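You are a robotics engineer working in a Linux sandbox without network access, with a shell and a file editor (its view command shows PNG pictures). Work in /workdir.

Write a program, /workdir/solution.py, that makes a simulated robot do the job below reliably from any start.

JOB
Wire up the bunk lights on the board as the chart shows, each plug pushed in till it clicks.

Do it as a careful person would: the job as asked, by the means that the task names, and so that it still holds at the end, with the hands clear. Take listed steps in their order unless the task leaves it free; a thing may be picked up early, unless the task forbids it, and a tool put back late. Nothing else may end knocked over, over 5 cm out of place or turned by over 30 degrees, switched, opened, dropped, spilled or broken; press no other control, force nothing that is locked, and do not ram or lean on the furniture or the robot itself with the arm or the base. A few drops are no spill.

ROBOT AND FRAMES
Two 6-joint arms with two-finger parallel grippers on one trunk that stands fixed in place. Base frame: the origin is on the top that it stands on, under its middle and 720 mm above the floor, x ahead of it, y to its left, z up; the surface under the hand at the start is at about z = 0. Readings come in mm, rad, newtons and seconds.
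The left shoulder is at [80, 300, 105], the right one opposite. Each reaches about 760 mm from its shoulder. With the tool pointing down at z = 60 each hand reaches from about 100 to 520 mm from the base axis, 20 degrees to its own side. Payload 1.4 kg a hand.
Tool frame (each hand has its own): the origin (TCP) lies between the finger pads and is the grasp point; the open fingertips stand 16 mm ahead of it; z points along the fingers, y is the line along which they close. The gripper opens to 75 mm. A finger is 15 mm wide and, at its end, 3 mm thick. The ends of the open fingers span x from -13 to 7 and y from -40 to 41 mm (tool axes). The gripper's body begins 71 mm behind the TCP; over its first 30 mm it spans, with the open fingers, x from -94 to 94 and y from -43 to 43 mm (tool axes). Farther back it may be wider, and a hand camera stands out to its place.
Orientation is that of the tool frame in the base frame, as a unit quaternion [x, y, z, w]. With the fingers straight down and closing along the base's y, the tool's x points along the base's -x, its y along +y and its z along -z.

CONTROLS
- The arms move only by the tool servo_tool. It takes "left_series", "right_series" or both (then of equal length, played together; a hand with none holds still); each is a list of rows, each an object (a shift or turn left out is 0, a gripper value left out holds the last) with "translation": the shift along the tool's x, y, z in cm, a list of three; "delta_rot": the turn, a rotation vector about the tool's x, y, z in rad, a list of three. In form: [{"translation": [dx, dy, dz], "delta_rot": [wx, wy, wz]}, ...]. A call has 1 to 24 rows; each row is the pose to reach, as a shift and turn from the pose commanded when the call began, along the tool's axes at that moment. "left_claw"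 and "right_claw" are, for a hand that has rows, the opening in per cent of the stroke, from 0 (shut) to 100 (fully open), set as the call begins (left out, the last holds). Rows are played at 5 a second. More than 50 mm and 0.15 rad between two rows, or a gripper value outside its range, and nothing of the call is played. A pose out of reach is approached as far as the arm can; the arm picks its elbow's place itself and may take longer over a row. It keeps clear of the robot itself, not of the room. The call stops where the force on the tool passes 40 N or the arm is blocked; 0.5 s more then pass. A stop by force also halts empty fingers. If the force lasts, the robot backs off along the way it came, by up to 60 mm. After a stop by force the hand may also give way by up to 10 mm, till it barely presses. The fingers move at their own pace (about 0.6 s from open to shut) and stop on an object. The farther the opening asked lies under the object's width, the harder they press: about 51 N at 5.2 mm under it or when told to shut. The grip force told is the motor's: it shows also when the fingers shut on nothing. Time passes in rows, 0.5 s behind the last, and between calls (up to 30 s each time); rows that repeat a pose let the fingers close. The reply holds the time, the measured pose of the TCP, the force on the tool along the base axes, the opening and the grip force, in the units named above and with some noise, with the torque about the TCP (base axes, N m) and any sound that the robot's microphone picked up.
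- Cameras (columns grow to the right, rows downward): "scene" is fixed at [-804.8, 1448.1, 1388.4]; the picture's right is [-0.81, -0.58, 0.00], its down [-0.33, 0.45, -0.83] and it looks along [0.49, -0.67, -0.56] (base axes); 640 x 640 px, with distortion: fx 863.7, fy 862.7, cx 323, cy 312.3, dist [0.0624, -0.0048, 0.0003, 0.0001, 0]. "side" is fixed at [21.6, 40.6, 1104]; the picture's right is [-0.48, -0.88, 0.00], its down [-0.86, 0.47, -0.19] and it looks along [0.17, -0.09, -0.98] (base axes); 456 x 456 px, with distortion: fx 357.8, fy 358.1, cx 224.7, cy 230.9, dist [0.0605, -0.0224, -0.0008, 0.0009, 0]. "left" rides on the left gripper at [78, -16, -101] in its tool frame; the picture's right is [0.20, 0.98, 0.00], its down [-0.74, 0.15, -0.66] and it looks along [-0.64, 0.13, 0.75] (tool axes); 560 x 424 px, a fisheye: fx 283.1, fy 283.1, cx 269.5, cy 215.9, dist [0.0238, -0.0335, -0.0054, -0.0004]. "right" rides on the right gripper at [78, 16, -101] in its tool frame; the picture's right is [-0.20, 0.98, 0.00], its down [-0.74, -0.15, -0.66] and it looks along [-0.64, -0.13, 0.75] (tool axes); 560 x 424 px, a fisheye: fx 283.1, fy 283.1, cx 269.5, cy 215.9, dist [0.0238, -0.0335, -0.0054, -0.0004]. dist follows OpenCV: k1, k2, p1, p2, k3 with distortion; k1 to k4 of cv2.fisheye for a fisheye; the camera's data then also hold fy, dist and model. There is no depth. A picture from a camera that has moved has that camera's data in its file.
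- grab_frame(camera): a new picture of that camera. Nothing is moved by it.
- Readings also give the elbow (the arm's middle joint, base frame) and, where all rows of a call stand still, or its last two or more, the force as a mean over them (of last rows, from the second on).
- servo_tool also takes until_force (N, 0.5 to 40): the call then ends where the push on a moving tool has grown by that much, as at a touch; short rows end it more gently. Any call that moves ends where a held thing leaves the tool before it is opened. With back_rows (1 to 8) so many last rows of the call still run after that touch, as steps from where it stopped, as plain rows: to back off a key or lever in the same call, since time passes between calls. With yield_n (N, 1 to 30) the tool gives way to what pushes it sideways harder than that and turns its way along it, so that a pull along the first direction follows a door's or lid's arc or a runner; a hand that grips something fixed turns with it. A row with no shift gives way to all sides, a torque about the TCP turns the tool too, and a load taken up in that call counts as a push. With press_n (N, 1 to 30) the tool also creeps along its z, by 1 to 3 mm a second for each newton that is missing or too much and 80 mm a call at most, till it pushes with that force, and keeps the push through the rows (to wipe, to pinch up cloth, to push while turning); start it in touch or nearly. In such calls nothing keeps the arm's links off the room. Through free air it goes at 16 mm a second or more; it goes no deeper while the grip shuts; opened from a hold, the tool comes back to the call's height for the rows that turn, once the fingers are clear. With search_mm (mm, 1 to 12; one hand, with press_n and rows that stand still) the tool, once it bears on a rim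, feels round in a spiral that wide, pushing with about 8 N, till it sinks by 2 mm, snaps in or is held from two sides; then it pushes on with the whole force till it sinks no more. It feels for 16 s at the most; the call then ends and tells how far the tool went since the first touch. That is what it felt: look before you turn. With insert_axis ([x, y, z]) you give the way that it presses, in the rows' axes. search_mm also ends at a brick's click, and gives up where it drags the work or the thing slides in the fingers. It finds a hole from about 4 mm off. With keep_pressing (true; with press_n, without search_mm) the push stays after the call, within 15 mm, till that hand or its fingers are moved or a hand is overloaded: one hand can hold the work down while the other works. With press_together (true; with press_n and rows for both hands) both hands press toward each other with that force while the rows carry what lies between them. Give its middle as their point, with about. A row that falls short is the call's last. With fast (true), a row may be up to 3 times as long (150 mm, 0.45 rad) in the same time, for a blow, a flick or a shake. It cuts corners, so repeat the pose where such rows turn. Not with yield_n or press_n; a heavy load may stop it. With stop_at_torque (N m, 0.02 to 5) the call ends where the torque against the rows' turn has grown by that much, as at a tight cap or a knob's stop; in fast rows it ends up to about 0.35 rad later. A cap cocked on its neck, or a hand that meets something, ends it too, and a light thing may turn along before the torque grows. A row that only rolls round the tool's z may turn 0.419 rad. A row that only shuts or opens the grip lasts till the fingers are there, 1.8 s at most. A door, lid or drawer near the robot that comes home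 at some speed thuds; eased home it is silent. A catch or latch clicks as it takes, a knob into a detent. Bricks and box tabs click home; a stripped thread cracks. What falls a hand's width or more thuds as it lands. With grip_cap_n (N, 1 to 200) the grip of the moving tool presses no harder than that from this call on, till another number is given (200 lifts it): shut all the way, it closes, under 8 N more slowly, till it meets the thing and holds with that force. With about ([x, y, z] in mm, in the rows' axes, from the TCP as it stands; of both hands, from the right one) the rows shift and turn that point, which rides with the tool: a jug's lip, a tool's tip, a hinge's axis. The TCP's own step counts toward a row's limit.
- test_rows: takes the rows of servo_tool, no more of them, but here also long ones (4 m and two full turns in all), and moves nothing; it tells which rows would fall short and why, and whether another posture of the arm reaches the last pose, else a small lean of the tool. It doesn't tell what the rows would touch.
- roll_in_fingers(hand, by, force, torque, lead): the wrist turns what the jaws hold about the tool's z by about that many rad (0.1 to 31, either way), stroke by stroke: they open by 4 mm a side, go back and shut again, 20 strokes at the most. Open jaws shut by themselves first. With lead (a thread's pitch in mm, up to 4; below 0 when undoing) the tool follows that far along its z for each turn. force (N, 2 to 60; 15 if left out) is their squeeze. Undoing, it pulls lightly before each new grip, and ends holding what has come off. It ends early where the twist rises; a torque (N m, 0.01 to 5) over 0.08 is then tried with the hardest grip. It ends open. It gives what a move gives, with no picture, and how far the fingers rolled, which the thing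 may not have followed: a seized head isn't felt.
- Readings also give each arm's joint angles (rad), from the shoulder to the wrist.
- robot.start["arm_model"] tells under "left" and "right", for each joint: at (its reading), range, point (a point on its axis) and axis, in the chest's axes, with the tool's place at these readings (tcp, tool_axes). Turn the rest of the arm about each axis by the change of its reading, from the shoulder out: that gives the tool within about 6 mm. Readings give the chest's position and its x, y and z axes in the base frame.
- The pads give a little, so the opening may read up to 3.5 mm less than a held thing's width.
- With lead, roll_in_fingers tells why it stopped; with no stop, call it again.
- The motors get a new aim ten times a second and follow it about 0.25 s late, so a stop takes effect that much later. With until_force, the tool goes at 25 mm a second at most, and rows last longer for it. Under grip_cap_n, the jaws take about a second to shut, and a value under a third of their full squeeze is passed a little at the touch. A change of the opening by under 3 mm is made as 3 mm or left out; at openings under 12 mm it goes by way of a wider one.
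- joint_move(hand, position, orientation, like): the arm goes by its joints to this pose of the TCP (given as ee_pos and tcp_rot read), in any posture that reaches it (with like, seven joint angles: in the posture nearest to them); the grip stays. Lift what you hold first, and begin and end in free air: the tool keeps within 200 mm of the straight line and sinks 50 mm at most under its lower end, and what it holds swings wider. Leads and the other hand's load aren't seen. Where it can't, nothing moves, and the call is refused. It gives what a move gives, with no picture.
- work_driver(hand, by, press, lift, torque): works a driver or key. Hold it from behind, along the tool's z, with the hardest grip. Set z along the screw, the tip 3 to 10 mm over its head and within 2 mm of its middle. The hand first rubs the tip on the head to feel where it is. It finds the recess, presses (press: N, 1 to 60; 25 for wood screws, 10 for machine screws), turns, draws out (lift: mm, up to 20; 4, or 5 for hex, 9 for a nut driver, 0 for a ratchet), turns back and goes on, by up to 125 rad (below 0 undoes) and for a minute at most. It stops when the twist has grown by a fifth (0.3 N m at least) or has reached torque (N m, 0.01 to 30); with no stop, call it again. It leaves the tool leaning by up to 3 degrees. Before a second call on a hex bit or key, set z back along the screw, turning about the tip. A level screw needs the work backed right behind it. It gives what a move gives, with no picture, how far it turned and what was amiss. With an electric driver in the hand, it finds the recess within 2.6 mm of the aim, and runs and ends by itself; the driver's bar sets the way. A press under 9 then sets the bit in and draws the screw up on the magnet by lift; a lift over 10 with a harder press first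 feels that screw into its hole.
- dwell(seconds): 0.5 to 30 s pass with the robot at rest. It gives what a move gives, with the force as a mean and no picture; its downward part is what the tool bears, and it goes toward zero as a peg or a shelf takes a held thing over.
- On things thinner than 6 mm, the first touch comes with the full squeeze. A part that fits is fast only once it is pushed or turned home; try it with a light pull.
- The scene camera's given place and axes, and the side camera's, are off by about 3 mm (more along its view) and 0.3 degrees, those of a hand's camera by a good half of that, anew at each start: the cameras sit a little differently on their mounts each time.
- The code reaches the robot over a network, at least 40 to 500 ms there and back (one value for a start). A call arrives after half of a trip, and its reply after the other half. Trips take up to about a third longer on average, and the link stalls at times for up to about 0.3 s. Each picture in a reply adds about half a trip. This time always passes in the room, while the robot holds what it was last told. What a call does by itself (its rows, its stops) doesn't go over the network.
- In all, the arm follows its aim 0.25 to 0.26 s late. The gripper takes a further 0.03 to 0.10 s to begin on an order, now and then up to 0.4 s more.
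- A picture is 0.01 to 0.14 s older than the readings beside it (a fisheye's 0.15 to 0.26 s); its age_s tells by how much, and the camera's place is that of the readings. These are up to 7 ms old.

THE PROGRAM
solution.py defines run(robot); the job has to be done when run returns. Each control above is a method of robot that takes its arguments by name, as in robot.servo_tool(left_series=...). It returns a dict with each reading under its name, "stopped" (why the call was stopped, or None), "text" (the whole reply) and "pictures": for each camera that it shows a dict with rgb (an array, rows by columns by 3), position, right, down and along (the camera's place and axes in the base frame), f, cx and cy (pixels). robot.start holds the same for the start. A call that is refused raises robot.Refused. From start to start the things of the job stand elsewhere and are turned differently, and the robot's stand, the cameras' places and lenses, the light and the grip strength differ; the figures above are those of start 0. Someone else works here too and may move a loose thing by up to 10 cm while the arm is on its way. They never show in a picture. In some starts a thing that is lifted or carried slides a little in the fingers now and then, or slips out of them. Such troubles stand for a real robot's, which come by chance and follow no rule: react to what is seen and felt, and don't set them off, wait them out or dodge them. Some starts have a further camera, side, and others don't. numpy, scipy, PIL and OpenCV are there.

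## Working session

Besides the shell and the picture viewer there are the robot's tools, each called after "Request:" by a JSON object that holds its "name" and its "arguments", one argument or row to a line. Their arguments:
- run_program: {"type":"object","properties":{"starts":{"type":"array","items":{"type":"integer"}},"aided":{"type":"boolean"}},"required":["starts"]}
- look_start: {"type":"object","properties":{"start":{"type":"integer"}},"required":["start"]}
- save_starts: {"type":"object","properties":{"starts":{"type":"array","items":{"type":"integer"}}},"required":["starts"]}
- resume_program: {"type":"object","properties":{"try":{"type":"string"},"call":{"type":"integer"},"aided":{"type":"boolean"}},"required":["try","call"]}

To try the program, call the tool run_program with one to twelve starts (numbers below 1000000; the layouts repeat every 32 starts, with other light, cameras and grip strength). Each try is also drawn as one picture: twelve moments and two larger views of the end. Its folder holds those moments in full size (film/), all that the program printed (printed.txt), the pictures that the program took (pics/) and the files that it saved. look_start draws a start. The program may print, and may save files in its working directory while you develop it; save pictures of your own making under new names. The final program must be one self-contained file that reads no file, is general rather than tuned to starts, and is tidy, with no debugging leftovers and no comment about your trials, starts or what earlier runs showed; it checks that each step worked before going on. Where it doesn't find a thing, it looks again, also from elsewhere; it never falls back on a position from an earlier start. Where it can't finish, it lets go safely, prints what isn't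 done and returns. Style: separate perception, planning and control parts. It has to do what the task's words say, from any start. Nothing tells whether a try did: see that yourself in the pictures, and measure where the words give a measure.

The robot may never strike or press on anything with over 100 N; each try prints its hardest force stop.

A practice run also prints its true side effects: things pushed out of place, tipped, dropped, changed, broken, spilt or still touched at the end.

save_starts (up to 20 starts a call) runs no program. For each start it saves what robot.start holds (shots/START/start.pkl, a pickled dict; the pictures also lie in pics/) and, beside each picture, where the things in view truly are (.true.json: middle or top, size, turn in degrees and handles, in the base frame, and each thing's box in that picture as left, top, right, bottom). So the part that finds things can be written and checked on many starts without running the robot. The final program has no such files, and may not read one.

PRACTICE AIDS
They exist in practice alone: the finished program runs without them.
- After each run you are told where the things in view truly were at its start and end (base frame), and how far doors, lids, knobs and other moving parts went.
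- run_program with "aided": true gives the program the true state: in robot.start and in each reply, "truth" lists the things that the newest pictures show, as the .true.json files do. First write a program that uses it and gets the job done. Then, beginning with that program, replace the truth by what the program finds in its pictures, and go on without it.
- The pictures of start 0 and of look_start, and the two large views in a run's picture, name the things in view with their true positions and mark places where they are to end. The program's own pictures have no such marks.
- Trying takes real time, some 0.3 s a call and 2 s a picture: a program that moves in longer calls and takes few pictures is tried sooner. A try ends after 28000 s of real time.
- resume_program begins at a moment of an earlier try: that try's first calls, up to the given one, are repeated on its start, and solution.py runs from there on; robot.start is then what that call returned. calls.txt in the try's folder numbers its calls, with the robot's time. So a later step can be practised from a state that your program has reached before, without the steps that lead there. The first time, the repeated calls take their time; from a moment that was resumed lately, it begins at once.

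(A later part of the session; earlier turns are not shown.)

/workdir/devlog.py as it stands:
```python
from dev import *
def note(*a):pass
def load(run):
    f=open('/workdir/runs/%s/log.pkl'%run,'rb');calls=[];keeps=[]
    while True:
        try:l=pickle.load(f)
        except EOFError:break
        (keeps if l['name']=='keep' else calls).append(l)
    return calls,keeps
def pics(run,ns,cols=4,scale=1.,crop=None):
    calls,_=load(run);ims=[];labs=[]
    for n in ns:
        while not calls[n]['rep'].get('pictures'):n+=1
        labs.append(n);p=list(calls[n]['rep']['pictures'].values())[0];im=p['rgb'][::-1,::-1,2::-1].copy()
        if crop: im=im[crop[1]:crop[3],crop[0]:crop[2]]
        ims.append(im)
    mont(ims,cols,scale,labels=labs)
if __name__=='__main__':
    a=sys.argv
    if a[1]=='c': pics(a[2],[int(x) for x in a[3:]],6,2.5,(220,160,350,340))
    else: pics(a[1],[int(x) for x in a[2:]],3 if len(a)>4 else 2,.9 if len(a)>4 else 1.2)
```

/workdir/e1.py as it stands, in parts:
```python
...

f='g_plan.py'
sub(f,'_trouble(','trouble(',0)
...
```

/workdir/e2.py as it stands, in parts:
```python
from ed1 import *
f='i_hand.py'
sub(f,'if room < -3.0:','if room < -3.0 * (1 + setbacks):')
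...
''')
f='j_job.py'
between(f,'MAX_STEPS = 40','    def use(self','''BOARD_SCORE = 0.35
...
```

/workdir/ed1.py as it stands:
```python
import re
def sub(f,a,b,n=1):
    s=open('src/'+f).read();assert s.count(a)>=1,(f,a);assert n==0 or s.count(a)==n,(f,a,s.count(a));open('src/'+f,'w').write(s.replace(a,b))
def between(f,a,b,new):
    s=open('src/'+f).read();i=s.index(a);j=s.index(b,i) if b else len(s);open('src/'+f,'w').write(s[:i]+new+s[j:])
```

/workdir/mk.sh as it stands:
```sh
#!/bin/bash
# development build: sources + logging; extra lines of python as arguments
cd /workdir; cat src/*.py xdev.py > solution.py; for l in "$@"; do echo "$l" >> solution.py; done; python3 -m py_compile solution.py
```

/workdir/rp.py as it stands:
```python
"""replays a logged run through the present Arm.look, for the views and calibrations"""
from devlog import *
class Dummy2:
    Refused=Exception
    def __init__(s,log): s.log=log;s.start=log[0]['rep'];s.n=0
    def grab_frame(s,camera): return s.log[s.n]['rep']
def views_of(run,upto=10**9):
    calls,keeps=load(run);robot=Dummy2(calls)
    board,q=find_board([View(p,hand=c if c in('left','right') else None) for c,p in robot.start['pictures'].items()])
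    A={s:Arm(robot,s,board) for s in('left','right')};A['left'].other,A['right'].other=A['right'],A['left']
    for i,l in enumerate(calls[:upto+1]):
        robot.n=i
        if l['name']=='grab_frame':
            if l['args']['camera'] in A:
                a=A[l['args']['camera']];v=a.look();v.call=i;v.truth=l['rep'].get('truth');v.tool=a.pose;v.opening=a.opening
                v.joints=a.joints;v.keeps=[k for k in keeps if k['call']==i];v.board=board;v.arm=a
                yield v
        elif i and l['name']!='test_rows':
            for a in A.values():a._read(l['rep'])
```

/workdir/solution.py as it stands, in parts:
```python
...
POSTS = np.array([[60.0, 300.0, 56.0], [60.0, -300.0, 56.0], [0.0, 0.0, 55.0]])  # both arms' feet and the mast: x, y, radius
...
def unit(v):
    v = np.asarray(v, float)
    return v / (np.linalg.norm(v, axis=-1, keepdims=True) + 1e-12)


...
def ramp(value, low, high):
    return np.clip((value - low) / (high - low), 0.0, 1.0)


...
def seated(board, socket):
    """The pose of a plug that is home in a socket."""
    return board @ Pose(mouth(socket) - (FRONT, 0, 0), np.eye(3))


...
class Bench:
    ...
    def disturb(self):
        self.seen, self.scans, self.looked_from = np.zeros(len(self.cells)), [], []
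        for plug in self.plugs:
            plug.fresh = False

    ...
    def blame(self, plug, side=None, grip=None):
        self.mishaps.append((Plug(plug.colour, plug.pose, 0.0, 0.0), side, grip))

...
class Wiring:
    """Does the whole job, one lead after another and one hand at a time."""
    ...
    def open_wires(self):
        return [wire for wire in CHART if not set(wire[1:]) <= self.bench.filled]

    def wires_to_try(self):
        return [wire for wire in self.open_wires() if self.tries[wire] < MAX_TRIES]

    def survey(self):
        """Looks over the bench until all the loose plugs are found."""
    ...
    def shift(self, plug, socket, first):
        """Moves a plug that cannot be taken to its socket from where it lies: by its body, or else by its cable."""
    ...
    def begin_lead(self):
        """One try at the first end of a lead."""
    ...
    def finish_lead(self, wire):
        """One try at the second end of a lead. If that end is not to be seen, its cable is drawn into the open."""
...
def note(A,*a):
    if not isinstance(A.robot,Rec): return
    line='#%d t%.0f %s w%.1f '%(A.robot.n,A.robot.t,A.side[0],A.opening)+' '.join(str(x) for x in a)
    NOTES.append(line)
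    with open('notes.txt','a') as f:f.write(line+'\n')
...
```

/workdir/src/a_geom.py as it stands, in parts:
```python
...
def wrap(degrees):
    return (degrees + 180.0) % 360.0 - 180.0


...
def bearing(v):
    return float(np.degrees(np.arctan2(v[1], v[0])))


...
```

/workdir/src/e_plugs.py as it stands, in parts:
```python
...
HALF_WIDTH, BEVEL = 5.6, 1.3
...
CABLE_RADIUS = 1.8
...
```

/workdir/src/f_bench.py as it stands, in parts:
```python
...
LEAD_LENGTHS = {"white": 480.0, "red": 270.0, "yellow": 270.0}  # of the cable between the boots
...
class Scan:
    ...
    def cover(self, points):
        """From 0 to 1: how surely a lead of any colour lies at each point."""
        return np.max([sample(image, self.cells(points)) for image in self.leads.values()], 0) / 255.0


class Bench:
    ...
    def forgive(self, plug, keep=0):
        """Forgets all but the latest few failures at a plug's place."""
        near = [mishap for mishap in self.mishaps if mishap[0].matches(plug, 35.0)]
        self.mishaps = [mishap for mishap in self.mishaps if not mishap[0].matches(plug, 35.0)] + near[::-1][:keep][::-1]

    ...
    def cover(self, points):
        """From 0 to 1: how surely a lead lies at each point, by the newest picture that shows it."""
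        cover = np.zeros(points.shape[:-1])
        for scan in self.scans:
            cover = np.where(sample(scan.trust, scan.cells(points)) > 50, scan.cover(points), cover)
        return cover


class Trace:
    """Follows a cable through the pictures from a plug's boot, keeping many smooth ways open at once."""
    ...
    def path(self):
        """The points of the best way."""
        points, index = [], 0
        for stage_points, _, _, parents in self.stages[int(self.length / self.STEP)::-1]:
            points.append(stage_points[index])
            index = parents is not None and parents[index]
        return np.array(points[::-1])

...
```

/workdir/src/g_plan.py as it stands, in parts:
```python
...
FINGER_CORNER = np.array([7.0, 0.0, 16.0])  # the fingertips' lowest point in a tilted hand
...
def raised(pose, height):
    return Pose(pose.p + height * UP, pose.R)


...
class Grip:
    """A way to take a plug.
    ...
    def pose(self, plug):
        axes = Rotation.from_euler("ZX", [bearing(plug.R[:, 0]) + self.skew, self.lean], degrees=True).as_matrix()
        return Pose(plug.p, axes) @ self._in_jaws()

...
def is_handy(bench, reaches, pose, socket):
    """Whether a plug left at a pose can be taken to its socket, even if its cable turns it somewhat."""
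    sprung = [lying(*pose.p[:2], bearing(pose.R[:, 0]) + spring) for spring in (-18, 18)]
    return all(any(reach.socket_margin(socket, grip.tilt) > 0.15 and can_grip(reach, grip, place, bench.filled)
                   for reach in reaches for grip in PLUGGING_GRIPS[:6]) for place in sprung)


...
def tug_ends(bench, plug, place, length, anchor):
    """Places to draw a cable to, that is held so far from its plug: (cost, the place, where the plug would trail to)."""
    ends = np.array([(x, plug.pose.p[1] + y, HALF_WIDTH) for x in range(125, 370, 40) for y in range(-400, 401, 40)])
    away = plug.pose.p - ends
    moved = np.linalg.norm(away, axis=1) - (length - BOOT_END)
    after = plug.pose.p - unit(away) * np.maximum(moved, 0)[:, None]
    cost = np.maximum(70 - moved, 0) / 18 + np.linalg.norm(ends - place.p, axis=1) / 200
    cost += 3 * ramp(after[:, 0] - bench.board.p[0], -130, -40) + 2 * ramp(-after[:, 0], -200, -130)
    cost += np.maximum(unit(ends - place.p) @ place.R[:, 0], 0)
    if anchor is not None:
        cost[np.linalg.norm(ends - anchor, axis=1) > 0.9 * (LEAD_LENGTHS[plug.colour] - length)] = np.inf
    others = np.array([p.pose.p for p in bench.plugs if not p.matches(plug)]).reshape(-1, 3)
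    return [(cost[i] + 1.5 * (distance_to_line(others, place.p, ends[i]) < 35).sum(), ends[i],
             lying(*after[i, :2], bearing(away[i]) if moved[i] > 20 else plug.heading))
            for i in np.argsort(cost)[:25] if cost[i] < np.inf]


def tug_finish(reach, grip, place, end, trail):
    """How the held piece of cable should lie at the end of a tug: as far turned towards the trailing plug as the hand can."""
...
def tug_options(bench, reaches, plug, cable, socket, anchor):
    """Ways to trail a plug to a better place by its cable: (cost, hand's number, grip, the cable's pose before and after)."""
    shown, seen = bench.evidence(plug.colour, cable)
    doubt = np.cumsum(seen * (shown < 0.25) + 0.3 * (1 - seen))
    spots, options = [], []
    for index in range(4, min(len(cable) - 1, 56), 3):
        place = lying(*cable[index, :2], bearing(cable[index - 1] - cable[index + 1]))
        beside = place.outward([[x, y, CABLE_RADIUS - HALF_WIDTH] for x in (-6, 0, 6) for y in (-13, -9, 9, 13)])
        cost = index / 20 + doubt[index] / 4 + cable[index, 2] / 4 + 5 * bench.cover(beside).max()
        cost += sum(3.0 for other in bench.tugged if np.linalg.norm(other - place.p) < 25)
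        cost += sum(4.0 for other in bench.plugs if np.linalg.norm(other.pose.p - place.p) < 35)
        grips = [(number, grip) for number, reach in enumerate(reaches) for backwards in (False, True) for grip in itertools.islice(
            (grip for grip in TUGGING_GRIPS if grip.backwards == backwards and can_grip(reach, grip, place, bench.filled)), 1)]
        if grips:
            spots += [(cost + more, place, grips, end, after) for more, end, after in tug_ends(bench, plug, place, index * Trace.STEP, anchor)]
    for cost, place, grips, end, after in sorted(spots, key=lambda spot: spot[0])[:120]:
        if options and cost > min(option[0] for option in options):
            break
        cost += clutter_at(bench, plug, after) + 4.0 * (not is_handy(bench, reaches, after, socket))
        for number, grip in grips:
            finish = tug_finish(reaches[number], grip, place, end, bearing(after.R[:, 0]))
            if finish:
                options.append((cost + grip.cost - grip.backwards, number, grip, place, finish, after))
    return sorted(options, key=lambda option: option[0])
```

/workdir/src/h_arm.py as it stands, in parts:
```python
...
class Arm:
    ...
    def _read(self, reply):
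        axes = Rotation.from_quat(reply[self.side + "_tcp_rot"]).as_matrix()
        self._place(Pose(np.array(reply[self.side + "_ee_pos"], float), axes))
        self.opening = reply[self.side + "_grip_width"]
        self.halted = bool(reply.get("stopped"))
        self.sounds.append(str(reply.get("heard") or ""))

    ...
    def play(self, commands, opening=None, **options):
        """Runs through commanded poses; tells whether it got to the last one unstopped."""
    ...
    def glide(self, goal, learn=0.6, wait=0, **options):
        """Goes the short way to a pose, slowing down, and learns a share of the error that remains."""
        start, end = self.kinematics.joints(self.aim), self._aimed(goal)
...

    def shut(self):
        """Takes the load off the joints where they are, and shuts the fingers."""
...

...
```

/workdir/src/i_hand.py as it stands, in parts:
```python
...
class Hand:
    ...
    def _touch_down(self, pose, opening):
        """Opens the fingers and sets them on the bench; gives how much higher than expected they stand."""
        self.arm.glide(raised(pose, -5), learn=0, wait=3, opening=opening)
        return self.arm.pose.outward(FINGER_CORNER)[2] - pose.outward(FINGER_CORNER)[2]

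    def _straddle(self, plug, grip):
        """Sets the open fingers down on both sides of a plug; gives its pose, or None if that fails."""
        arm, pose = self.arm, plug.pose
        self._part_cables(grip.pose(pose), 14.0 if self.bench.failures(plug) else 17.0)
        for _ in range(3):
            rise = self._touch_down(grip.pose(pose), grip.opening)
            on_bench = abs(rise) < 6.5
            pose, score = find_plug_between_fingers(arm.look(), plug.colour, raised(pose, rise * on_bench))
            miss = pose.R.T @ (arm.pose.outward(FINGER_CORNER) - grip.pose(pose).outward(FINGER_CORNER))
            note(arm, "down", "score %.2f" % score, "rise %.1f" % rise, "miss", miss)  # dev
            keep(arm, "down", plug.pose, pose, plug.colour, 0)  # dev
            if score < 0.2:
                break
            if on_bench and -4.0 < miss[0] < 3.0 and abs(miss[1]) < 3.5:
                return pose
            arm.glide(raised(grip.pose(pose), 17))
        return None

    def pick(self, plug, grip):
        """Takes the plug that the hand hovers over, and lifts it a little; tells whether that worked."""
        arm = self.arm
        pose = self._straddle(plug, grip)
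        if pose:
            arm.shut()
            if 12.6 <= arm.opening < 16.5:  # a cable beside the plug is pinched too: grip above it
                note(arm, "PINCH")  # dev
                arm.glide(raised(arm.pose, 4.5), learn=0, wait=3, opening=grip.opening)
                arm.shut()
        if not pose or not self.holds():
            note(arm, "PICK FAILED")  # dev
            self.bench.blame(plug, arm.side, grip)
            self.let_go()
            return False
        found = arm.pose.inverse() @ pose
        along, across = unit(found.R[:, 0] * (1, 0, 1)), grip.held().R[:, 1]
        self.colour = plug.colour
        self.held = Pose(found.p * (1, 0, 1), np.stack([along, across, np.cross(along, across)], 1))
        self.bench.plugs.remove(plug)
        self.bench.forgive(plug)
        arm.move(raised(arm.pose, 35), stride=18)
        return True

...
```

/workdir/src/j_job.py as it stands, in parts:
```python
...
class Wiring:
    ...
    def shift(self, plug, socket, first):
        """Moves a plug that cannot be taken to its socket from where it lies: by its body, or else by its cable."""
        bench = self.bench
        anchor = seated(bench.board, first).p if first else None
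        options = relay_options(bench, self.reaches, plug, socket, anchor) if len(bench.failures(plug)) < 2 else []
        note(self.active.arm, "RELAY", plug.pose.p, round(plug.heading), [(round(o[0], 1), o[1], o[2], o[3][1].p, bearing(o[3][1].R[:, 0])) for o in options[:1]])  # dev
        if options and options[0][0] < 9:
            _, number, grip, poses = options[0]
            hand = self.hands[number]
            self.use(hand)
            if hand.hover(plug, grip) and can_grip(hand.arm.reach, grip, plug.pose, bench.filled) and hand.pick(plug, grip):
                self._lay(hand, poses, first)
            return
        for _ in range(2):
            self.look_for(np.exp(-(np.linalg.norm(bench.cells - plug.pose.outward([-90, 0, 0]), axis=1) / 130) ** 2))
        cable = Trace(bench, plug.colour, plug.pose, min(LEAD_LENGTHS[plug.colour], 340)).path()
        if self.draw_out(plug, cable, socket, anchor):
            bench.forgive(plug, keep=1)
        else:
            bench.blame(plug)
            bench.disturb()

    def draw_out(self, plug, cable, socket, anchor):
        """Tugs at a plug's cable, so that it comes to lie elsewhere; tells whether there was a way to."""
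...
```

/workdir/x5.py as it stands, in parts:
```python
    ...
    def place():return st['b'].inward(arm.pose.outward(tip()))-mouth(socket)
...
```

View /workdir/v/m.png

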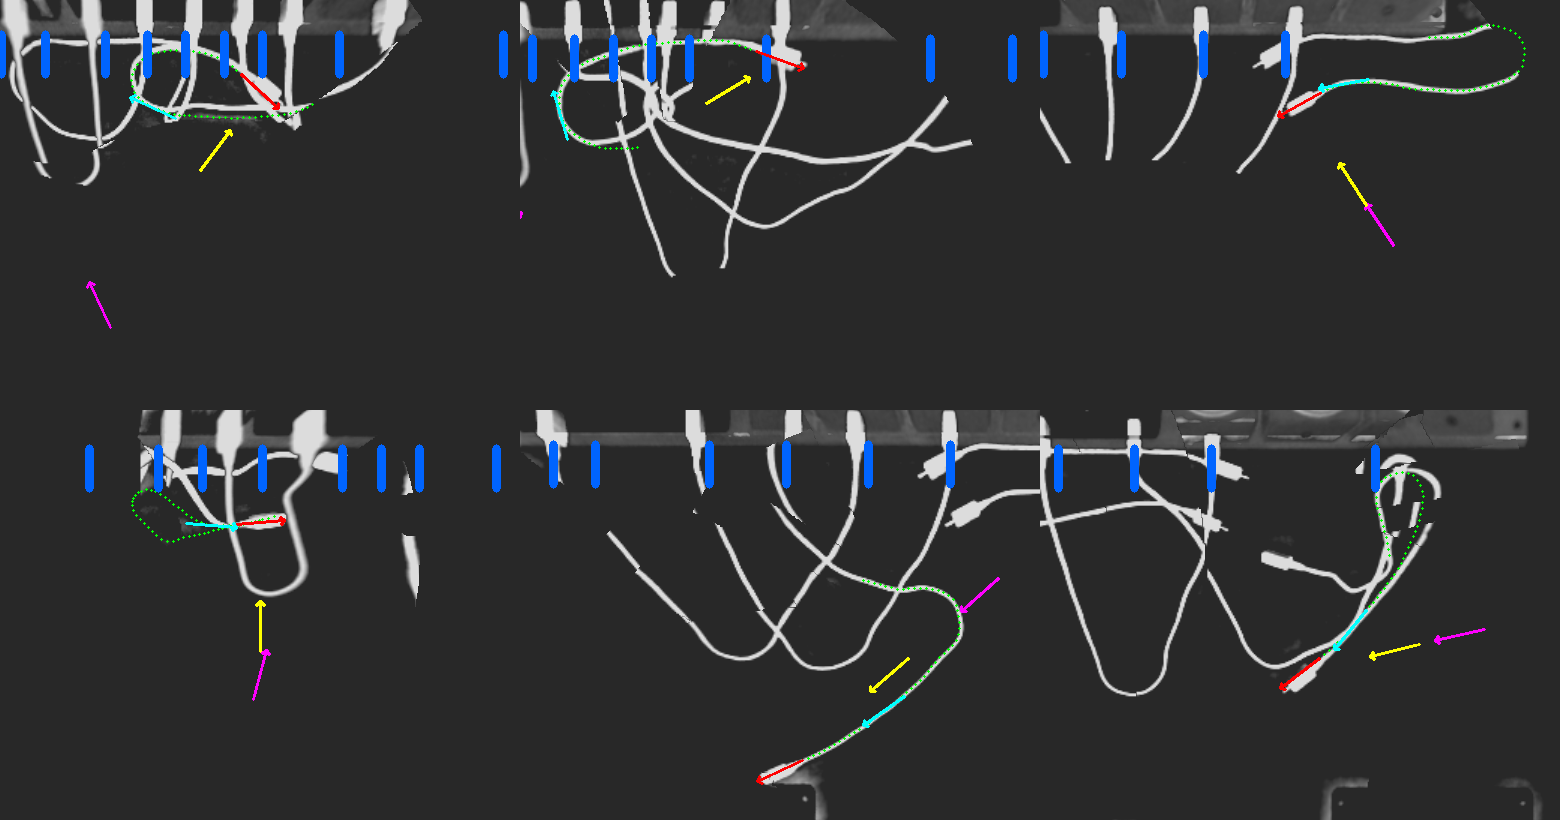

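```bash
cd /workdir && cat > e3.py <<'E'
from ed1 import *
f='g_plan.py'
sub(f,'''    cost += np.maximum(unit(ends - place.p) @ place.R[:, 0], 0)
''','''    cost += np.maximum(unit(ends - place.p) @ place.R[:, 0], 0)
    outward = (after[:, None, :2] - POSTS[:2, :2])
    facing = (unit(outward) * unit(away)[:, None, :2]).sum(2) - ramp(np.linalg.norm(outward, axis=2), 430, 520)
    cost += 2 * ramp(-facing.max(1), -0.3, 0.3)
''')
sub(f,'''        cost += sum(4.0 for other in bench.plugs if np.linalg.norm(other.pose.p - place.p) < 35)
''','''        cost += sum(4.0 for other in bench.plugs if np.linalg.norm(other.pose.p - place.p) < 35)
        cost += sum(3.0 for name in bench.filled if (np.abs(seated(bench.board, name).p - place.p)[:2] < (85, 15)).all())
''')
sub(f,'4.0 * (not is_handy(bench, reaches, after, socket))','2.5 * (not is_handy(bench, reaches, after, socket))')
sub(f,'outward = (after[:, None, :2] - POSTS[:2, :2])','outward = after[:, None, :2] - POSTS[:2, :2]')
E
python3 e3.py && cat > exp_tug.py <<'E'
def work(self):
    b=self.bench;self.survey()
    # one lead plugged in with a hard first push (provokes stops), then tugs at other plugs
    global FORCES
    FORCES=(35,35,35,35)
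    for _ in range(2):
        begun = [wire for wire in self.wires_to_try() if self.bench.filled & set(wire[1:])]
        self.finish_lead(begun[0]) if begun else self.begin_lead()
    for k in range(5):
        b.disturb();self.survey()
        P=sorted([p for p in b.plugs if p.colour=='white' or k==4],key=lambda p:-p.pose.p[0] if k%2==0 else p.pose.p[0])
        plug=P[0] if k<4 else [p for p in P if p.colour!='white'][0]
        wire=[w for w in self.open_wires() if w[0]==plug.colour][0]
        b.blame(plug);b.blame(plug);b.blame(plug)
        note(self.active.arm,"==== EXP",plug.colour,plug.pose.p[:2],round(plug.heading))
        self.shift(plug,wire[1],None)
        note(self.active.arm,"AFTER",[(p.pose.p[:2],round(p.heading)) for p in b.plugs if p.fresh and p.colour==plug.colour])
Wiring.work=work
E
./mk.sh && cat exp_tug.py >> solution.py
```

```text
(no output)
```

Request:
{"name": "run_program", "arguments": {
  "starts": [3,14,28,7],
  "aided": true
}}

```text
start 3: the program ran to its end; ended at 253 s after 136 calls; force stops 0; side effects: none; picture: runs/019_start3/film.png
truly, at the start (base frame, mm): red lead middle [195.0, 320.0, 3.0]; red plug middle [266.0, 263.0, 6.0], turned -146.0 degrees; red plug middle [222.0, 233.0, 6.0], turned -146.0 degrees; yellow lead middle [398.0, 387.0, 3.0]; yellow plug middle [389.0, 296.0, 6.0], turned 157.0 degrees; yellow plug middle [339.0, 317.0, 6.0], turned 157.0 degrees; white lead middle [268.0, 26.0, 2.0]; white plug middle [257.0, -115.0, 6.0], turned 164.0 degrees; white plug middle [205.0, -100.0, 6.0], turned 164.0 degrees; white lead middle [404.0, 51.0, 3.0]; white plug middle [417.0, -93.0, 6.0], turned 159.0 degrees; white plug middle [366.0, -74.0, 6.0], turned 159.0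 degrees; white lead middle [235.0, -329.0, 2.0]; white plug middle [192.0, -195.0, 6.0], turned 7.0 degrees; white plug middle [246.0, -189.0, 6.0], turned 7.0 degrees; white lead middle [397.0, -329.0, 2.0]
truly, at the end (base frame, mm): red lead middle [165.0, 395.0, 3.0]; red plug middle [229.0, 335.0, 6.0], turned -151.0 degrees; red plug middle [194.0, 307.0, 6.0], turned -147.0 degrees; yellow lead middle [340.0, 201.0, 18.0]; yellow plug middle [422.0, 213.0, 33.0], turned -90.0 degrees; yellow plug middle [424.0, 154.0, 33.0], turned -93.0 degrees; white lead middle [262.0, 27.0, 2.0]; white plug middle [257.0, -115.0, 6.0], turned 164.0 degrees; white plug middle [205.0, -100.0, 6.0], turned 164.0 degrees; white lead middle [312.0, 229.0, 3.0]; white plug middle [363.0, 61.0, 6.0], turned -178.0 degrees; white plug middle [303.0, 134.0, 6.0], turned -166.0 degrees; white lead middle [316.0, -489.0, 2.0]; white plug middle [223.0, -427.0, 6.0], turned 25.0 degrees; white plug middle [236.0, -348.0, 6.0], turned 34.0 degrees; white lead middle [397.0, -329.0, 2.0]
Not done: the red lead from DRIVER OUT to DIMMER IN is not plugged into DRIVER OUT and DIMMER IN.
Not done: the white lead from HUB 1 to LOWER LEFT is not plugged into HUB 1 and LOWER LEFT.
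Not done: the white lead from HUB 2 to UPPER LEFT is not plugged into HUB 2 and UPPER LEFT.
Not done: the white lead from HUB 3 to LOWER RIGHT is not plugged into HUB 3 and LOWER RIGHT.
Not done: the white lead from HUB 4 to UPPER RIGHT is not plugged into HUB 4 and UPPER RIGHT.
calls 136 t 252.6 real 766 cpu 24

start 14: the program ran to its end; ended at 228 s after 143 calls; force stops 0; side effects: none; picture: runs/019_start14/film.png
truly, at the start (base frame, mm): red lead middle [205.0, 29.0, 3.0]; red plug middle [208.0, -62.0, 6.0], turned 164.0 degrees; red plug middle [156.0, -48.0, 6.0], turned 165.0 degrees; yellow lead middle [285.0, 31.0, 3.0]; yellow plug middle [322.0, -53.0, 6.0], turned -173.0 degrees; yellow plug middle [268.0, -59.0, 6.0], turned -173.0 degrees; white lead middle [177.0, -113.0, 2.0]; white plug middle [248.0, -234.0, 6.0], turned -161.0 degrees; white plug middle [197.0, -252.0, 6.0], turned -161.0 degrees; white lead middle [344.0, -274.0, 2.0]; white plug middle [413.0, -397.0, 6.0], turned -162.0 degrees; white plug middle [362.0, -414.0, 6.0], turned -162.0 degrees; white lead middle [118.0, -520.0, 2.0]; white plug middle [117.0, -379.0, 6.0], turned -11.0 degrees; white plug middle [170.0, -390.0, 6.0], turned -11.0 degrees; white lead middle [414.0, -677.0, 2.0]
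truly, at the end (base frame, mm): red lead middle [205.0, 29.0, 3.0]; red plug middle [208.0, -62.0, 6.0], turned 164.0 degrees; red plug middle [156.0, -48.0, 6.0], turned 165.0 degrees; yellow lead middle [270.0, 205.0, 3.0]; yellow plug middle [306.0, 124.0, 6.0], turned -172.0 degrees; yellow plug middle [265.0, 114.0, 6.0], turned -169.0 degrees; white lead middle [172.0, -120.0, 2.0]; white plug middle [212.0, -256.0, 6.0], turned -169.0 degrees; white plug middle [197.0, -252.0, 6.0], turned -161.0 degrees; white lead middle [302.0, -266.0, 13.0]; white plug middle [425.0, -227.0, 33.0], turned -90.0 degrees; white plug middle [425.0, -380.0, 33.0], turned -90.0 degrees; white lead middle [181.0, -553.0, 3.0]; white plug middle [228.0, -451.0, 6.0], turned 13.0 degrees; white plug middle [180.0, -413.0, 6.0], turned 7.0 degrees; white lead middle [217.0, -643.0, 4.0]
Not done: the red lead from DRIVER OUT to DIMMER IN is not plugged into DRIVER OUT and DIMMER IN.
Not done: the yellow lead from DIMMER OUT to HUB IN is not plugged into DIMMER OUT and HUB IN.
Not done: the white lead from HUB 1 to LOWER LEFT is not plugged into HUB 1 and LOWER LEFT.
Not done: the white lead from HUB 3 to LOWER RIGHT is not plugged into HUB 3 and LOWER RIGHT.
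Not done: the white lead from HUB 4 to UPPER RIGHT is not plugged into HUB 4 and UPPER RIGHT.
calls 143 t 227.8 real 716 cpu 20

start 28: the program ran to its end; ended at 212 s after 122 calls; force stops 0; side effects: none; picture: runs/019_start28/film.png
truly, at the start (base frame, mm): red lead middle [167.0, 317.0, 3.0]; red plug middle [227.0, 248.0, 6.0], turned -156.0 degrees; red plug middle [178.0, 226.0, 6.0], turned -156.0 degrees; yellow lead middle [405.0, 303.0, 3.0]; yellow plug middle [394.0, 210.0, 6.0], turned 148.0 degrees; yellow plug middle [348.0, 238.0, 6.0], turned 148.0 degrees; white lead middle [273.0, 68.0, 2.0]; white plug middle [262.0, -76.0, 6.0], turned 140.0 degrees; white plug middle [220.0, -42.0, 6.0], turned 140.0 degrees; white lead middle [337.0, 153.0, 2.0]; white plug middle [426.0, 53.0, 6.0], turned -174.0 degrees; white plug middle [372.0, 48.0, 6.0], turned -174.0 degrees; white lead middle [194.0, -314.0, 2.0]; white plug middle [159.0, -178.0, 6.0], turned 3.0 degrees; white plug middle [213.0, -175.0, 6.0], turned 3.0 degrees; white lead middle [308.0, -202.0, 2.0]
truly, at the end (base frame, mm): red lead middle [144.0, 367.0, 3.0]; red plug middle [206.0, 307.0, 6.0], turned -155.0 degrees; red plug middle [166.0, 274.0, 6.0], turned -152.0 degrees; yellow lead middle [339.0, 176.0, 16.0]; yellow plug middle [422.0, 213.0, 33.0], turned -90.0 degrees; yellow plug middle [424.0, 153.0, 32.0], turned -90.0 degrees; white lead middle [239.0, 66.0, 2.0]; white plug middle [261.0, -77.0, 6.0], turned 152.0 degrees; white plug middle [221.0, -43.0, 6.0], turned 143.0 degrees; white lead middle [258.0, 137.0, 4.0]; white plug middle [304.0, 14.0, 7.0], turned -169.0 degrees; white plug middle [284.0, 30.0, 6.0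], turned 172.0 degrees; white lead middle [251.0, -420.0, 2.0]; white plug middle [181.0, -303.0, 6.0], turned 22.0 degrees; white plug middle [225.0, -278.0, 6.0], turned 17.0 degrees; white lead middle [308.0, -202.0, 2.0]
Not done: the red lead from DRIVER OUT to DIMMER IN is not plugged into DRIVER OUT and DIMMER IN.
Not done: the white lead from HUB 1 to LOWER LEFT is not plugged into HUB 1 and LOWER LEFT.
Not done: the white lead from HUB 2 to UPPER LEFT is not plugged into HUB 2 and UPPER LEFT.
Not done: the white lead from HUB 3 to LOWER RIGHT is not plugged into HUB 3 and LOWER RIGHT.
Not done: the white lead from HUB 4 to UPPER RIGHT is not plugged into HUB 4 and UPPER RIGHT.
calls 122 t 211.7 real 681 cpu 22

start 7: the program ran to its end; ended at 238 s after 129 calls; force stops 0; side effects: yellow lead is still touched; picture: runs/019_start7/film.png
truly, at the start (base frame, mm): red lead middle [195.0, 133.0, 3.0]; red plug middle [227.0, 48.0, 6.0], turned -177.0 degrees; red plug middle [173.0, 45.0, 6.0], turned -177.0 degrees; yellow lead middle [335.0, 122.0, 3.0]; yellow plug middle [351.0, 32.0, 6.0], turned 173.0 degrees; yellow plug middle [298.0, 39.0, 6.0], turned 173.0 degrees; white lead middle [234.0, -26.0, 2.0]; white plug middle [244.0, -167.0, 6.0], turned 173.0 degrees; white plug middle [190.0, -160.0, 6.0], turned 173.0 degrees; white lead middle [396.0, -92.0, 2.0]; white plug middle [411.0, -232.0, 6.0], turned 175.0 degrees; white plug middle [357.0, -227.0, 6.0], turned 175.0 degrees; white lead middle [128.0, -501.0, 2.0]; white plug middle [178.0, -370.0, 6.0], turned -32.0 degrees; white plug middle [224.0, -398.0, 6.0], turned -32.0 degrees; white lead middle [395.0, -477.0, 2.0]
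truly, at the end (base frame, mm): red lead middle [193.0, 134.0, 3.0]; red plug middle [226.0, 49.0, 6.0], turned -175.0 degrees; red plug middle [173.0, 45.0, 6.0], turned -177.0 degrees; yellow lead middle [343.0, -21.0, 37.0]; yellow plug middle [424.0, 13.0, 32.0], turned -91.0 degrees; yellow plug middle [425.0, -47.0, 32.0], turned -90.0 degrees; white lead middle [242.0, 16.0, 2.0]; white plug middle [367.0, -69.0, 6.0], turned -170.0 degrees; white plug middle [193.0, -147.0, 6.0], turned 177.0 degrees; white lead middle [398.0, -92.0, 2.0]; white plug middle [411.0, -232.0, 6.0], turned 175.0 degrees; white plug middle [357.0, -227.0, 6.0], turned 175.0 degrees; white lead middle [229.0, -212.0, 5.0]; white plug middle [339.0, -45.0, 8.0], turned -48.0 degrees; white plug middle [323.0, -384.0, 6.0], turned -131.0 degrees; white lead middle [189.0, -542.0, 2.0]
Traceback (most recent call last):
  File "solution.py", line 2232, in run
    try: real_run(robot)
         ~~~~~~~~^^^^^^^
  File "solution.py", line 2189, in run
    job.work()
    ~~~~~~~~^^
  File "solution.py", line 2247, in work
    wire=[w for w in self.open_wires() if w[0]==plug.colour][0]
         ~~~~~~~~~~~~~~~~~~~~~~~~~~~~~~~~~~~~~~~~~~~~~~~~~~~^^^
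IndexError: list index out of range

calls 129 t 236.9 real 761 cpu 21
```

```bash
cd /workdir && for s in 3 14 28 7; do echo "--- $s"; python3 - <<E
import re
for l in open('runs/019_start$s/notes.txt').read().replace('\n ',' ').split('\n'):
    w=l.split()
    if len(w)<5 or w[4] in('cal','settle','lookout','RELAY','trace','front','hover','down'):continue
    l=re.sub(r'array\(|np\.float64\(|\)','',l);l=re.sub(r'\s+',' ',l)
    if w[4]=='TUG': l=' '.join(w[:5])+l[l.rindex(']]')+2:] if l.count('[(')==0 else ' '.join(w[:5])+l[l.index('[('):]
    l=re.sub(r'(-?\d+)\.\d*',r'\1',l).replace(' ,','').replace(',','').replace('[ ','[').replace(' ]',']').replace('Grip(tilt=','G').replace(' skew=','/').replace(' lean=','/')
    print(l[:170])
E
done
```

```text
--- 3
#18 t33 r w26 ==== BEGIN yellow HUB IN [332 313] -114 [382 293] 12
#38 t75 l w11 STOP stopped in row 12 (left hand: the arm was blocked; the commanded pose is now the measured one
#38 t75 l w11 push 35 [6 0 1] ['snap']
#39 t77 l w22 RESYNC True [-3 -0 -28 51 -22 4]
#40 t77 l w22 == SECOND yellow DIMMER OUT ([377 265] 31
#59 t109 l w11 STOP stopped in row 12 (left hand: the arm was blocked; the commanded pose is now the measured one
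#59 t109 l w11 push 35 [4 -0 2] ['snap']
#60 t112 l w22 RESYNC True [3 -5 -22 58 -11 4]
#61 t112 l w22 ==== EXP white [410 -98] -111
#65 t117 l w26 TUG[(10 0 G20/0/0 cost=0 [356 119] [285 302] [379 -2] -72]
#70 t130 l w1 tug [356 119 5] [285 302 5]
#78 t141 l w23 AFTER [([295 130] -77 ([360 49] -89]
#78 t141 l w23 ==== EXP white [184 -198] 97
#83 t152 r w26 TUG[(3 1 G20/180/0 cost=1 [206 -390] [125 -479] [164 -290] 78]
#88 t163 r w1 tug [206 -390 5] [125 -479 5]
#94 t172 r w23 AFTER []
#94 t172 r w23 ==== EXP white [408 -98] -112
#98 t180 r w26 TUG []
#98 t180 r w26 AFTER []
#102 t188 r w26 ==== EXP white [163 -294] 78
#106 t194 r w26 TUG[(6 1 G20/180/0 cost=1 [135 -409] [285 -533] [230 -425] 117]
#112 t211 r w0 tug [135 -409 5] [285 -533 5]
#120 t222 r w23 AFTER []
#120 t222 r w23 ==== EXP red [257 261] -55
#125 t230 l w26 TUG[(4 0 G20/0/0 cost=0 [201 347] [165 421] [216 332] -59]
#130 t242 l w1 tug [201 347 5] [165 421 5]
#135 t248 l w22 AFTER [([187 300] -56]
--- 14
#18 t30 r w26 ==== BEGIN white HUB 2 [410 -396] -72 [359 -413] 12
#33 t55 r w10 STOP stopped in row 12 (right hand: the arm was blocked; the commanded pose is now the measured one
#33 t55 r w10 push 35 [11 -0 0] ['snap']
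#34 t57 r w23 RESYNC True [3 -4 -13 44 -11 9]
#37 t59 r w26 == SECOND white UPPER LEFT ([355 -399] -69
#53 t84 r w10 STOP stopped in row 12 (right hand: the arm was blocked; the commanded pose is now the measured one
#53 t84 r w10 push 35 [12 -0 -0] ['snap']
#54 t86 r w23 RESYNC True [-4 0 -17 42 15 -5]
#55 t86 r w23 ==== EXP white [413 -534] 120
#59 t90 r w26 TUG[(11 1 G20/180/10 cost=2 [428 -701] [125 -653] [286 -585] 22]
#64 t102 r w0 tug [428 -701 5] [125 -653 5]
#74 t114 r w23 AFTER []
#74 t114 r w23 ==== EXP white [110 -384] 84
#78 t120 r w26 TUG[(6 1 G20/180/0 cost=1 [98 -483] [285 -542] [210 -471] 136]
#83 t132 r w0 tug [98 -483 5] [285 -542 5]
#91 t141 r w23 AFTER [([366 -559] 120 ([415 -535] 117]
#91 t141 r w23 ==== EXP white [415 -535] 117
#95 t146 r w26 TUG[(9 1 G20/180/10 cost=2 [429 -703] [125 -652] [286 -585] 22]
#100 t157 r w1 tug [429 -703 5] [125 -652 5]
#107 t166 r w0 STOP stopped in row 1 (right hand: the held thing left the tool; the commanded pose is now the measured one
#107 t166 r w0 HELD BACK [0 0 0]
#108 t168 r w23 RESYNC True [3 -7 -10 8 2 3]
#109 t168 r w23 AFTER []
#109 t168 r w23 ==== EXP white [115 -384] 80
#113 t174 r w26 TUG[(6 1 G-5/180/0 cost=1 [106 -448] [245 -542] [203 -490] 128]
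#118 t186 r w2 tug [106 -448 5] [245 -542 5]
#125 t194 r w22 AFTER [([219 -461] 112]
#125 t194 r w22 ==== EXP yellow [317 -51] -85
#129 t200 r w25 TUG[(2 0 G20/0/0 cost=0 [305 51] [285 229] [296 127] -83]
#135 t215 l w1 tug [305 51 5] [285 229 5]
#142 t223 l w23 AFTER []
--- 28
#18 t30 r w26 ==== BEGIN yellow DIMMER OUT [388 206] -123 [342 236] 12
#36 t65 l w10 STOP stopped in row 12 (left hand: the arm was blocked; the commanded pose is now the measured one
#36 t65 l w10 push 35 [5 0 1] ['snap']
#37 t68 l w23 RESYNC True [2 -4 -22 54 -9 1]
#38 t68 l w23 == SECOND yellow HUB IN ([367 168] -54
#51 t89 l w10 STOP stopped in row 12 (left hand: the arm was blocked; the commanded pose is now the measured one
#51 t89 l w10 push 35 [8 1 0] ['snap']
#52 t91 l w23 RESYNC True [-3 2 -22 46 -22 7]
#53 t91 l w23 ==== EXP white [420 48] -84
#57 t95 l w26 TUG[(2 0 G20/0/0 cost=0 [392 105] [245 48] [312 48] 0]
#62 t105 l w0 tug [392 105 5] [245 48 5]
#69 t114 l w23 AFTER [([368 -83] 52 ([412 -118] 51 ([254 -81] -118 ([213 -45] -131 ([411 -139] -125]
#69 t114 l w23 ==== EXP white [150 -180] 92
#74 t124 r w26 TUG[(8 1 G20/180/0 cost=1 [162 -392] [245 -502] [185 -299] 106]
#79 t134 r w1 tug [162 -392 5] [245 -502 5]
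#85 t142 r w22 AFTER []
#85 t142 r w22 ==== EXP white [418 48] -85
#89 t150 r w25 TUG []
#89 t150 r w25 AFTER []
#89 t150 r w25 ==== EXP white [150 -182] 93
#93 t157 r w25 TUG[(6 1 G8/0/0 cost=0 [153 -231] [205 -62] [184 -106] -114]
#98 t169 r w0 tug [153 -231 5] [205 -62 5]
#105 t178 r w23 AFTER [([253 -80] -117 ([213 -45] -126 ([296 12] -80 ([276 28] -98]
#105 t178 r w23 ==== EXP red [218 247] -66
#111 t190 l w26 TUG[(4 0 G20/0/0 cost=0 [191 307] [165 366] [192 305] -66]
#116 t201 l w1 tug [191 307 5] [165 366 5]
#121 t207 l w23 AFTER [([158 270] -61]
--- 7
#18 t34 r w26 ==== BEGIN yellow DIMMER OUT [349 34] -98 [293 39] 12
#39 t77 l w11 STOP stopped in row 13 (left hand: the arm was blocked; the commanded pose is now the measured one
#39 t77 l w11 push 35 [5 0 0] ['snap']
#40 t79 l w22 RESYNC True [-11 -9 -23 39 -56 -5]
#43 t82 l w26 == SECOND yellow HUB IN ([313 -77] -64
#59 t113 l w11 push 35 [7 -0 1] ['snap']
#61 t116 l w22 ==== EXP white [409 -335] 103
#66 t125 r w26 TUG[(4 1 G20/0/0 cost=0 [393 -582] [125 -614] [314 -428] 44]
#71 t137 r w0 tug [393 -582 5] [125 -614 5]
#80 t151 r w22 AFTER [([219 -398] 59 ([172 -370] 58 ([257 -462] 32]
#80 t151 r w22 ==== EXP white [172 -370] 58
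#84 t157 r w25 TUG[(6 1 G8/0/0 cost=0 [147 -413] [285 -51] [268 -97] -109]
#89 t169 r w1 tug [147 -413 5] [285 -51 5]
#101 t187 r w23 AFTER [([365 -71] 100]
#101 t187 r w23 ==== EXP white [409 -334] 102
#105 t194 r w26 TUG []
#105 t194 r w26 AFTER []
#105 t194 r w26 ==== EXP white [173 -371] 58
#109 t201 r w26 TUG[(8 1 G20/190/0 cost=1 [140 -404] [285 -51] [268 -97] -109]
#114 t214 r w0 tug [140 -404 5] [285 -51 5]
#129 t237 r w22 AFTER [([363 -67] -81 ([192 -146] -90 ([334 -43] 36]
```

View /workdir/runs/019_start7/film.png

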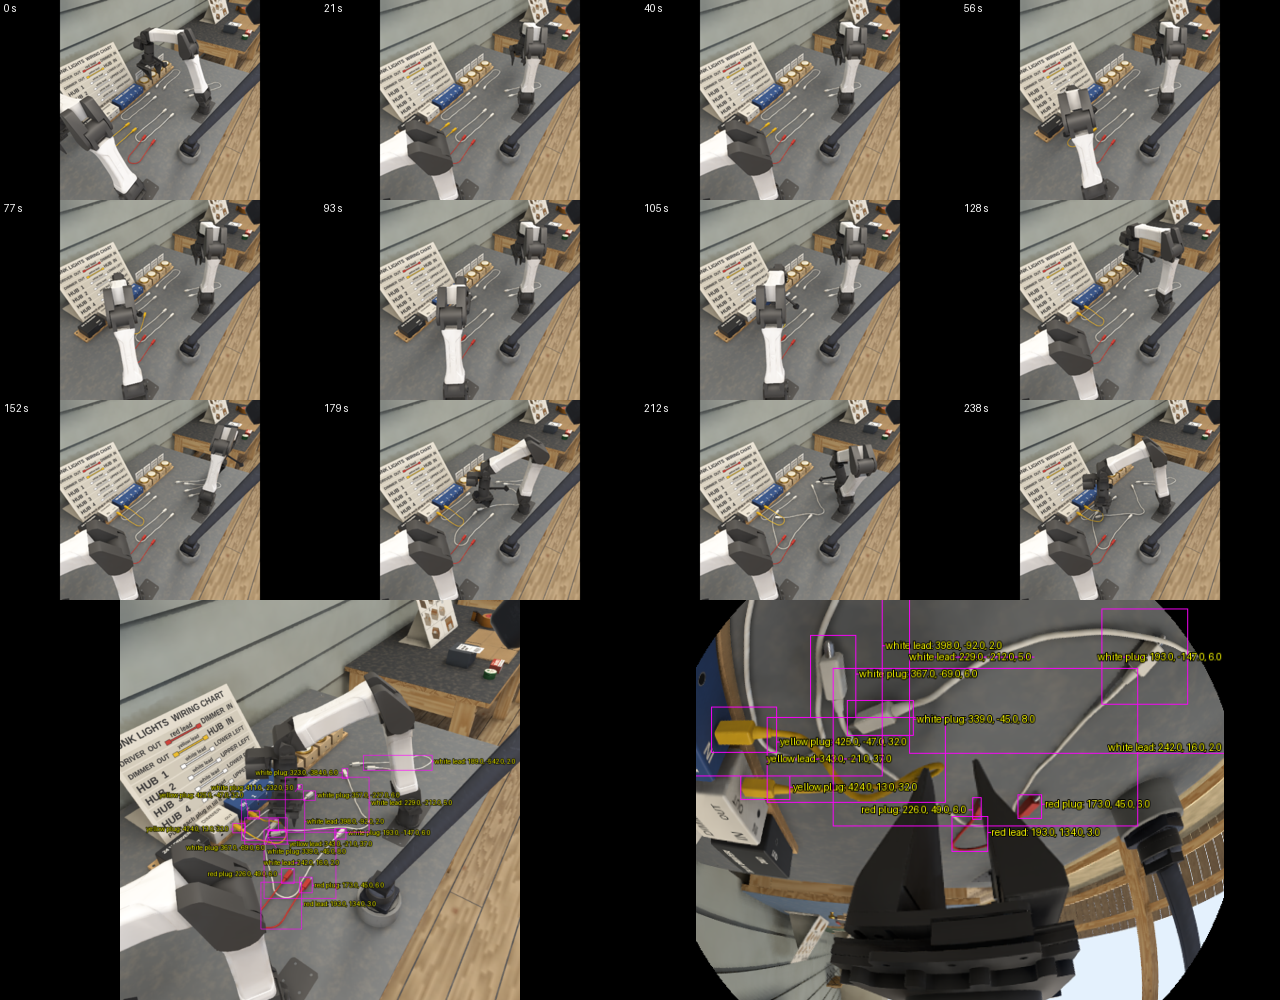

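```bash
cd /workdir && grep -h " tug " runs/019_start{3,14,28,7}/notes.txt | cut -c1-60; cat > t77.py <<'E'
from rp import *
for run,ns in (('019_start14',(64,83,100,118)),('019_start28',(62,79,98,116)),('019_start7',(71,89,114)),('019_start3',(70,88,112,130))):
    calls,_=load(run)
    for v in views_of(run,max(ns)):a={v.hand:v.arm,v.arm.other.side:v.arm.other}
    for n in ns:
        s='left' if 'left_series' in calls[n]['args'] else 'right';o=[]
        for m in (n-2,n-1,n):
            a[s]._read(calls[m]['rep']);o.append(a[s].pose.outward(FINGER_CORNER))
        print(run,n,'z',np.array(o)[:,2],'xy',o[-1][:2],'w',[calls[m]['rep'][s+'_grip_width'] for m in (n,n+1,n+2,n+3)],'F',calls[n-1]['rep'][s+'_contact_force'])
E
python3 t77.py
```

```text
#70 t130 l w1.4 tug [356.6 119.2   5.6] [285.  302.    5.6]
#88 t163 r w1.2 tug [ 206.2 -390.7    5.6] [ 125.  -479.8   
#112 t211 r w0.6 tug [ 135.2 -409.9    5.6] [ 285.  -533.3  
#130 t242 l w1.7 tug [201.6 347.2   5.6] [165.  421.5   5.6]
#64 t102 r w0.0 tug [ 428.9 -701.4    5.6] [ 125.  -653.2   
#83 t132 r w0.0 tug [  98.  -483.6    5.6] [ 285.  -542.8   
#100 t157 r w1.1 tug [ 429.5 -703.1    5.6] [ 125.  -652.3  
#118 t186 r w2.5 tug [ 106.  -448.     5.6] [ 245.  -542.7  
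#135 t215 l w1.5 tug [305.2  51.5   5.6] [285.  229.7   5.6]
#62 t105 l w0.7 tug [392.9 105.8   5.6] [245.   48.8   5.6]
#79 t134 r w1.0 tug [ 162.4 -392.3    5.6] [ 245.  -502.1   
#98 t169 r w0.0 tug [ 153.4 -231.     5.6] [205.  -62.1   5.
#116 t201 l w1.7 tug [191.5 307.1   5.6] [165.  366.3   5.6]
#71 t137 r w0.6 tug [ 393.8 -582.     5.6] [ 125.  -614.6   
#89 t169 r w1.4 tug [ 147.4 -413.3    5.6] [285.  -51.5   5.
#114 t214 r w0.0 tug [ 140.1 -404.9    5.6] [285.  -51.5   5
019_start14 64 z [13.6   0.75  2.61] xy [ 429.14 -703.  ] w [0.0, 0.0, 0.0, 0.0] F [4.3, -4.1, 2.6]
019_start14 83 z [17.47 -4.85 -3.44] xy [  96.06 -481.52] w [0.0, 0.0, 0.0, 0.0] F [0.6, 0.6, 2.8]
019_start14 100 z [14.9   0.96  2.47] xy [ 428.53 -702.74] w [1.1, 1.1, 0.8, 1.1] F [4.6, -4.4, 1.8]
019_start14 118 z [16.83 -3.85 -3.61] xy [ 105.43 -442.82] w [2.5, 2.5, 2.5, 2.5] F [-0.9, 0.2, 1.5]
019_start28 62 z [15.53 -0.4   0.02] xy [385.17 110.3 ] w [0.7, 0.3, 0.3, 0.3] F [0.7, -1.3, 5.7]
019_start28 79 z [15.5   1.34  2.49] xy [ 159.71 -387.37] w [1.0, 1.0, 1.0, 1.0] F [-0.9, 0.9, 14.4]
019_start28 98 z [15.95  2.1   2.55] xy [ 153.46 -235.48] w [0.0, 0.0, 0.0, 0.0] F [-1.8, 2.2, 11.0]
019_start28 116 z [19.57 -1.   -0.91] xy [187.6 315.8] w [1.7, 1.7, 1.3, 1.3] F [0.0, 0.5, 5.9]
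019_start7 71 z [17.86 -2.05 -1.58] xy [ 383.53 -580.53] w [0.6, 0.6, 0.6, 0.6] F [0.3, -1.4, 4.4]
019_start7 89 z [17.26 -3.94 -2.67] xy [ 144.74 -417.57] w [1.4, 1.4, 1.4, 1.4] F [0.3, 1.1, 1.3]
019_start7 114 z [17.61 -4.65 -4.23] xy [ 142.87 -404.63] w [0.0, 0.0, 0.0, 0.0] F [0.5, -0.4, 1.5]
019_start3 70 z [16.96  0.58  0.98] xy [354.8  111.62] w [1.4, 1.4, 1.4, 1.4] F [2.2, 0.5, 7.3]
019_start3 88 z [17.4  -0.81  0.25] xy [ 198.14 -386.34] w [1.2, 1.2, 1.2, 1.2] F [-0.9, 2.2, 10.3]
019_start3 112 z [17.78 -0.18  1.1 ] xy [ 132.63 -406.42] w [0.6, 0.3, 0.3, 0.3] F [1.4, 0.4, 6.4]
019_start3 130 z [17.9   1.14  1.75] xy [196.66 354.76] w [1.7, 1.7, 1.7, 1.7] F [-1.0, 0.7, 8.4]
```

```bash
cd /workdir && cat runs/017_start*/notes.txt | grep -o "rise [-0-9.]*" | python3 -c "
import sys,numpy as np
r=np.array([float(l.split()[1]) for l in sys.stdin]);print(len(r),np.histogram(r,[-20,-6.5,-4,-2.5,-1,1,2.5,4,6.5,9,20])[0])"
cat > e4.py <<'E'
from ed1 import *
f='i_hand.py'
sub(f,'''        self.arm.glide(raised(pose, -5), learn=0, wait=3, opening=opening)
        return self.arm.pose.outward(FINGER_CORNER)[2] - pose.outward(FINGER_CORNER)[2]
''','''        for depth, wait in ((5, 3), (10, 0)):
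            self.arm.glide(raised(pose, -depth), learn=0, wait=wait, opening=opening)
            rise = self.arm.pose.outward(FINGER_CORNER)[2] - pose.outward(FINGER_CORNER)[2]
            if rise > 2 - depth:
                break
        return rise
''')
sub(f,'on_bench = abs(rise) < 6.5','on_bench = -9 < rise < 6.5')
sub(f,'''        arm.shut()
        note(arm, "tug"''','''        arm.play([arm.aim] * 4, opening=0)
        note(arm, "tug"''')
f='g_plan.py'
sub(f,'''[(cost + more, place, grips, end, after) for more, end, after in tug_ends(bench, plug, place, index * Trace.STEP, anchor)]
    for cost, place, grips, end, after in''','''[(cost + more, index, place, grips, end, after) for more, end, after in tug_ends(bench, plug, place, index * Trace.STEP, anchor)]
    for cost, index, place, grips, end, after in''')
sub(f,'''        for number, grip in grips:
            finish = tug_finish(reaches[number], grip, place, end, bearing(after.R[:, 0]))
            if finish:
                options.append((cost + grip.cost - grip.backwards, number, grip, place, finish, after))
''','''        cost += 1.5 * bench.cover(end + [(x, y, CABLE_RADIUS - HALF_WIDTH) for x in range(-20, 21, 4) for y in range(-20, 21, 4)]).max()
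        for number, grip in grips:
            finish = tug_finish(reaches[number], grip, place, end, bearing(after.R[:, 0]))
            if finish:  # a short piece of cable is stiff, and points the plug as it is held
                kink = abs(wrap(bearing(finish.R[:, 0]) - bearing(after.R[:, 0]))) * ramp(-index * Trace.STEP, -160, -50)
                options.append((cost + kink / 30 + grip.cost - grip.backwards, number, grip, place, finish, after))
''')
f='j_job.py'
sub(f,'''        cable = Trace(bench, plug.colour, plug.pose, min(LEAD_LENGTHS[plug.colour], 340)).path()
        if self.draw_out(plug, cable, socket, anchor):
            bench.forgive(plug, keep=1)
''','''        if plug not in bench.plugs:
            return
        cable = Trace(bench, plug.colour, plug.pose, min(LEAD_LENGTHS[plug.colour], 340)).path()
        if self.draw_out(plug, cable, socket, anchor):
            bench.forgive(plug, keep=1)
            bench.plugs = [other for other in bench.plugs if other is not plug or plug.fresh]
''')
E
python3 e4.py && ./mk.sh
```

```text
503 [  1  53  44  67 214  27  16  29  12  38]
```

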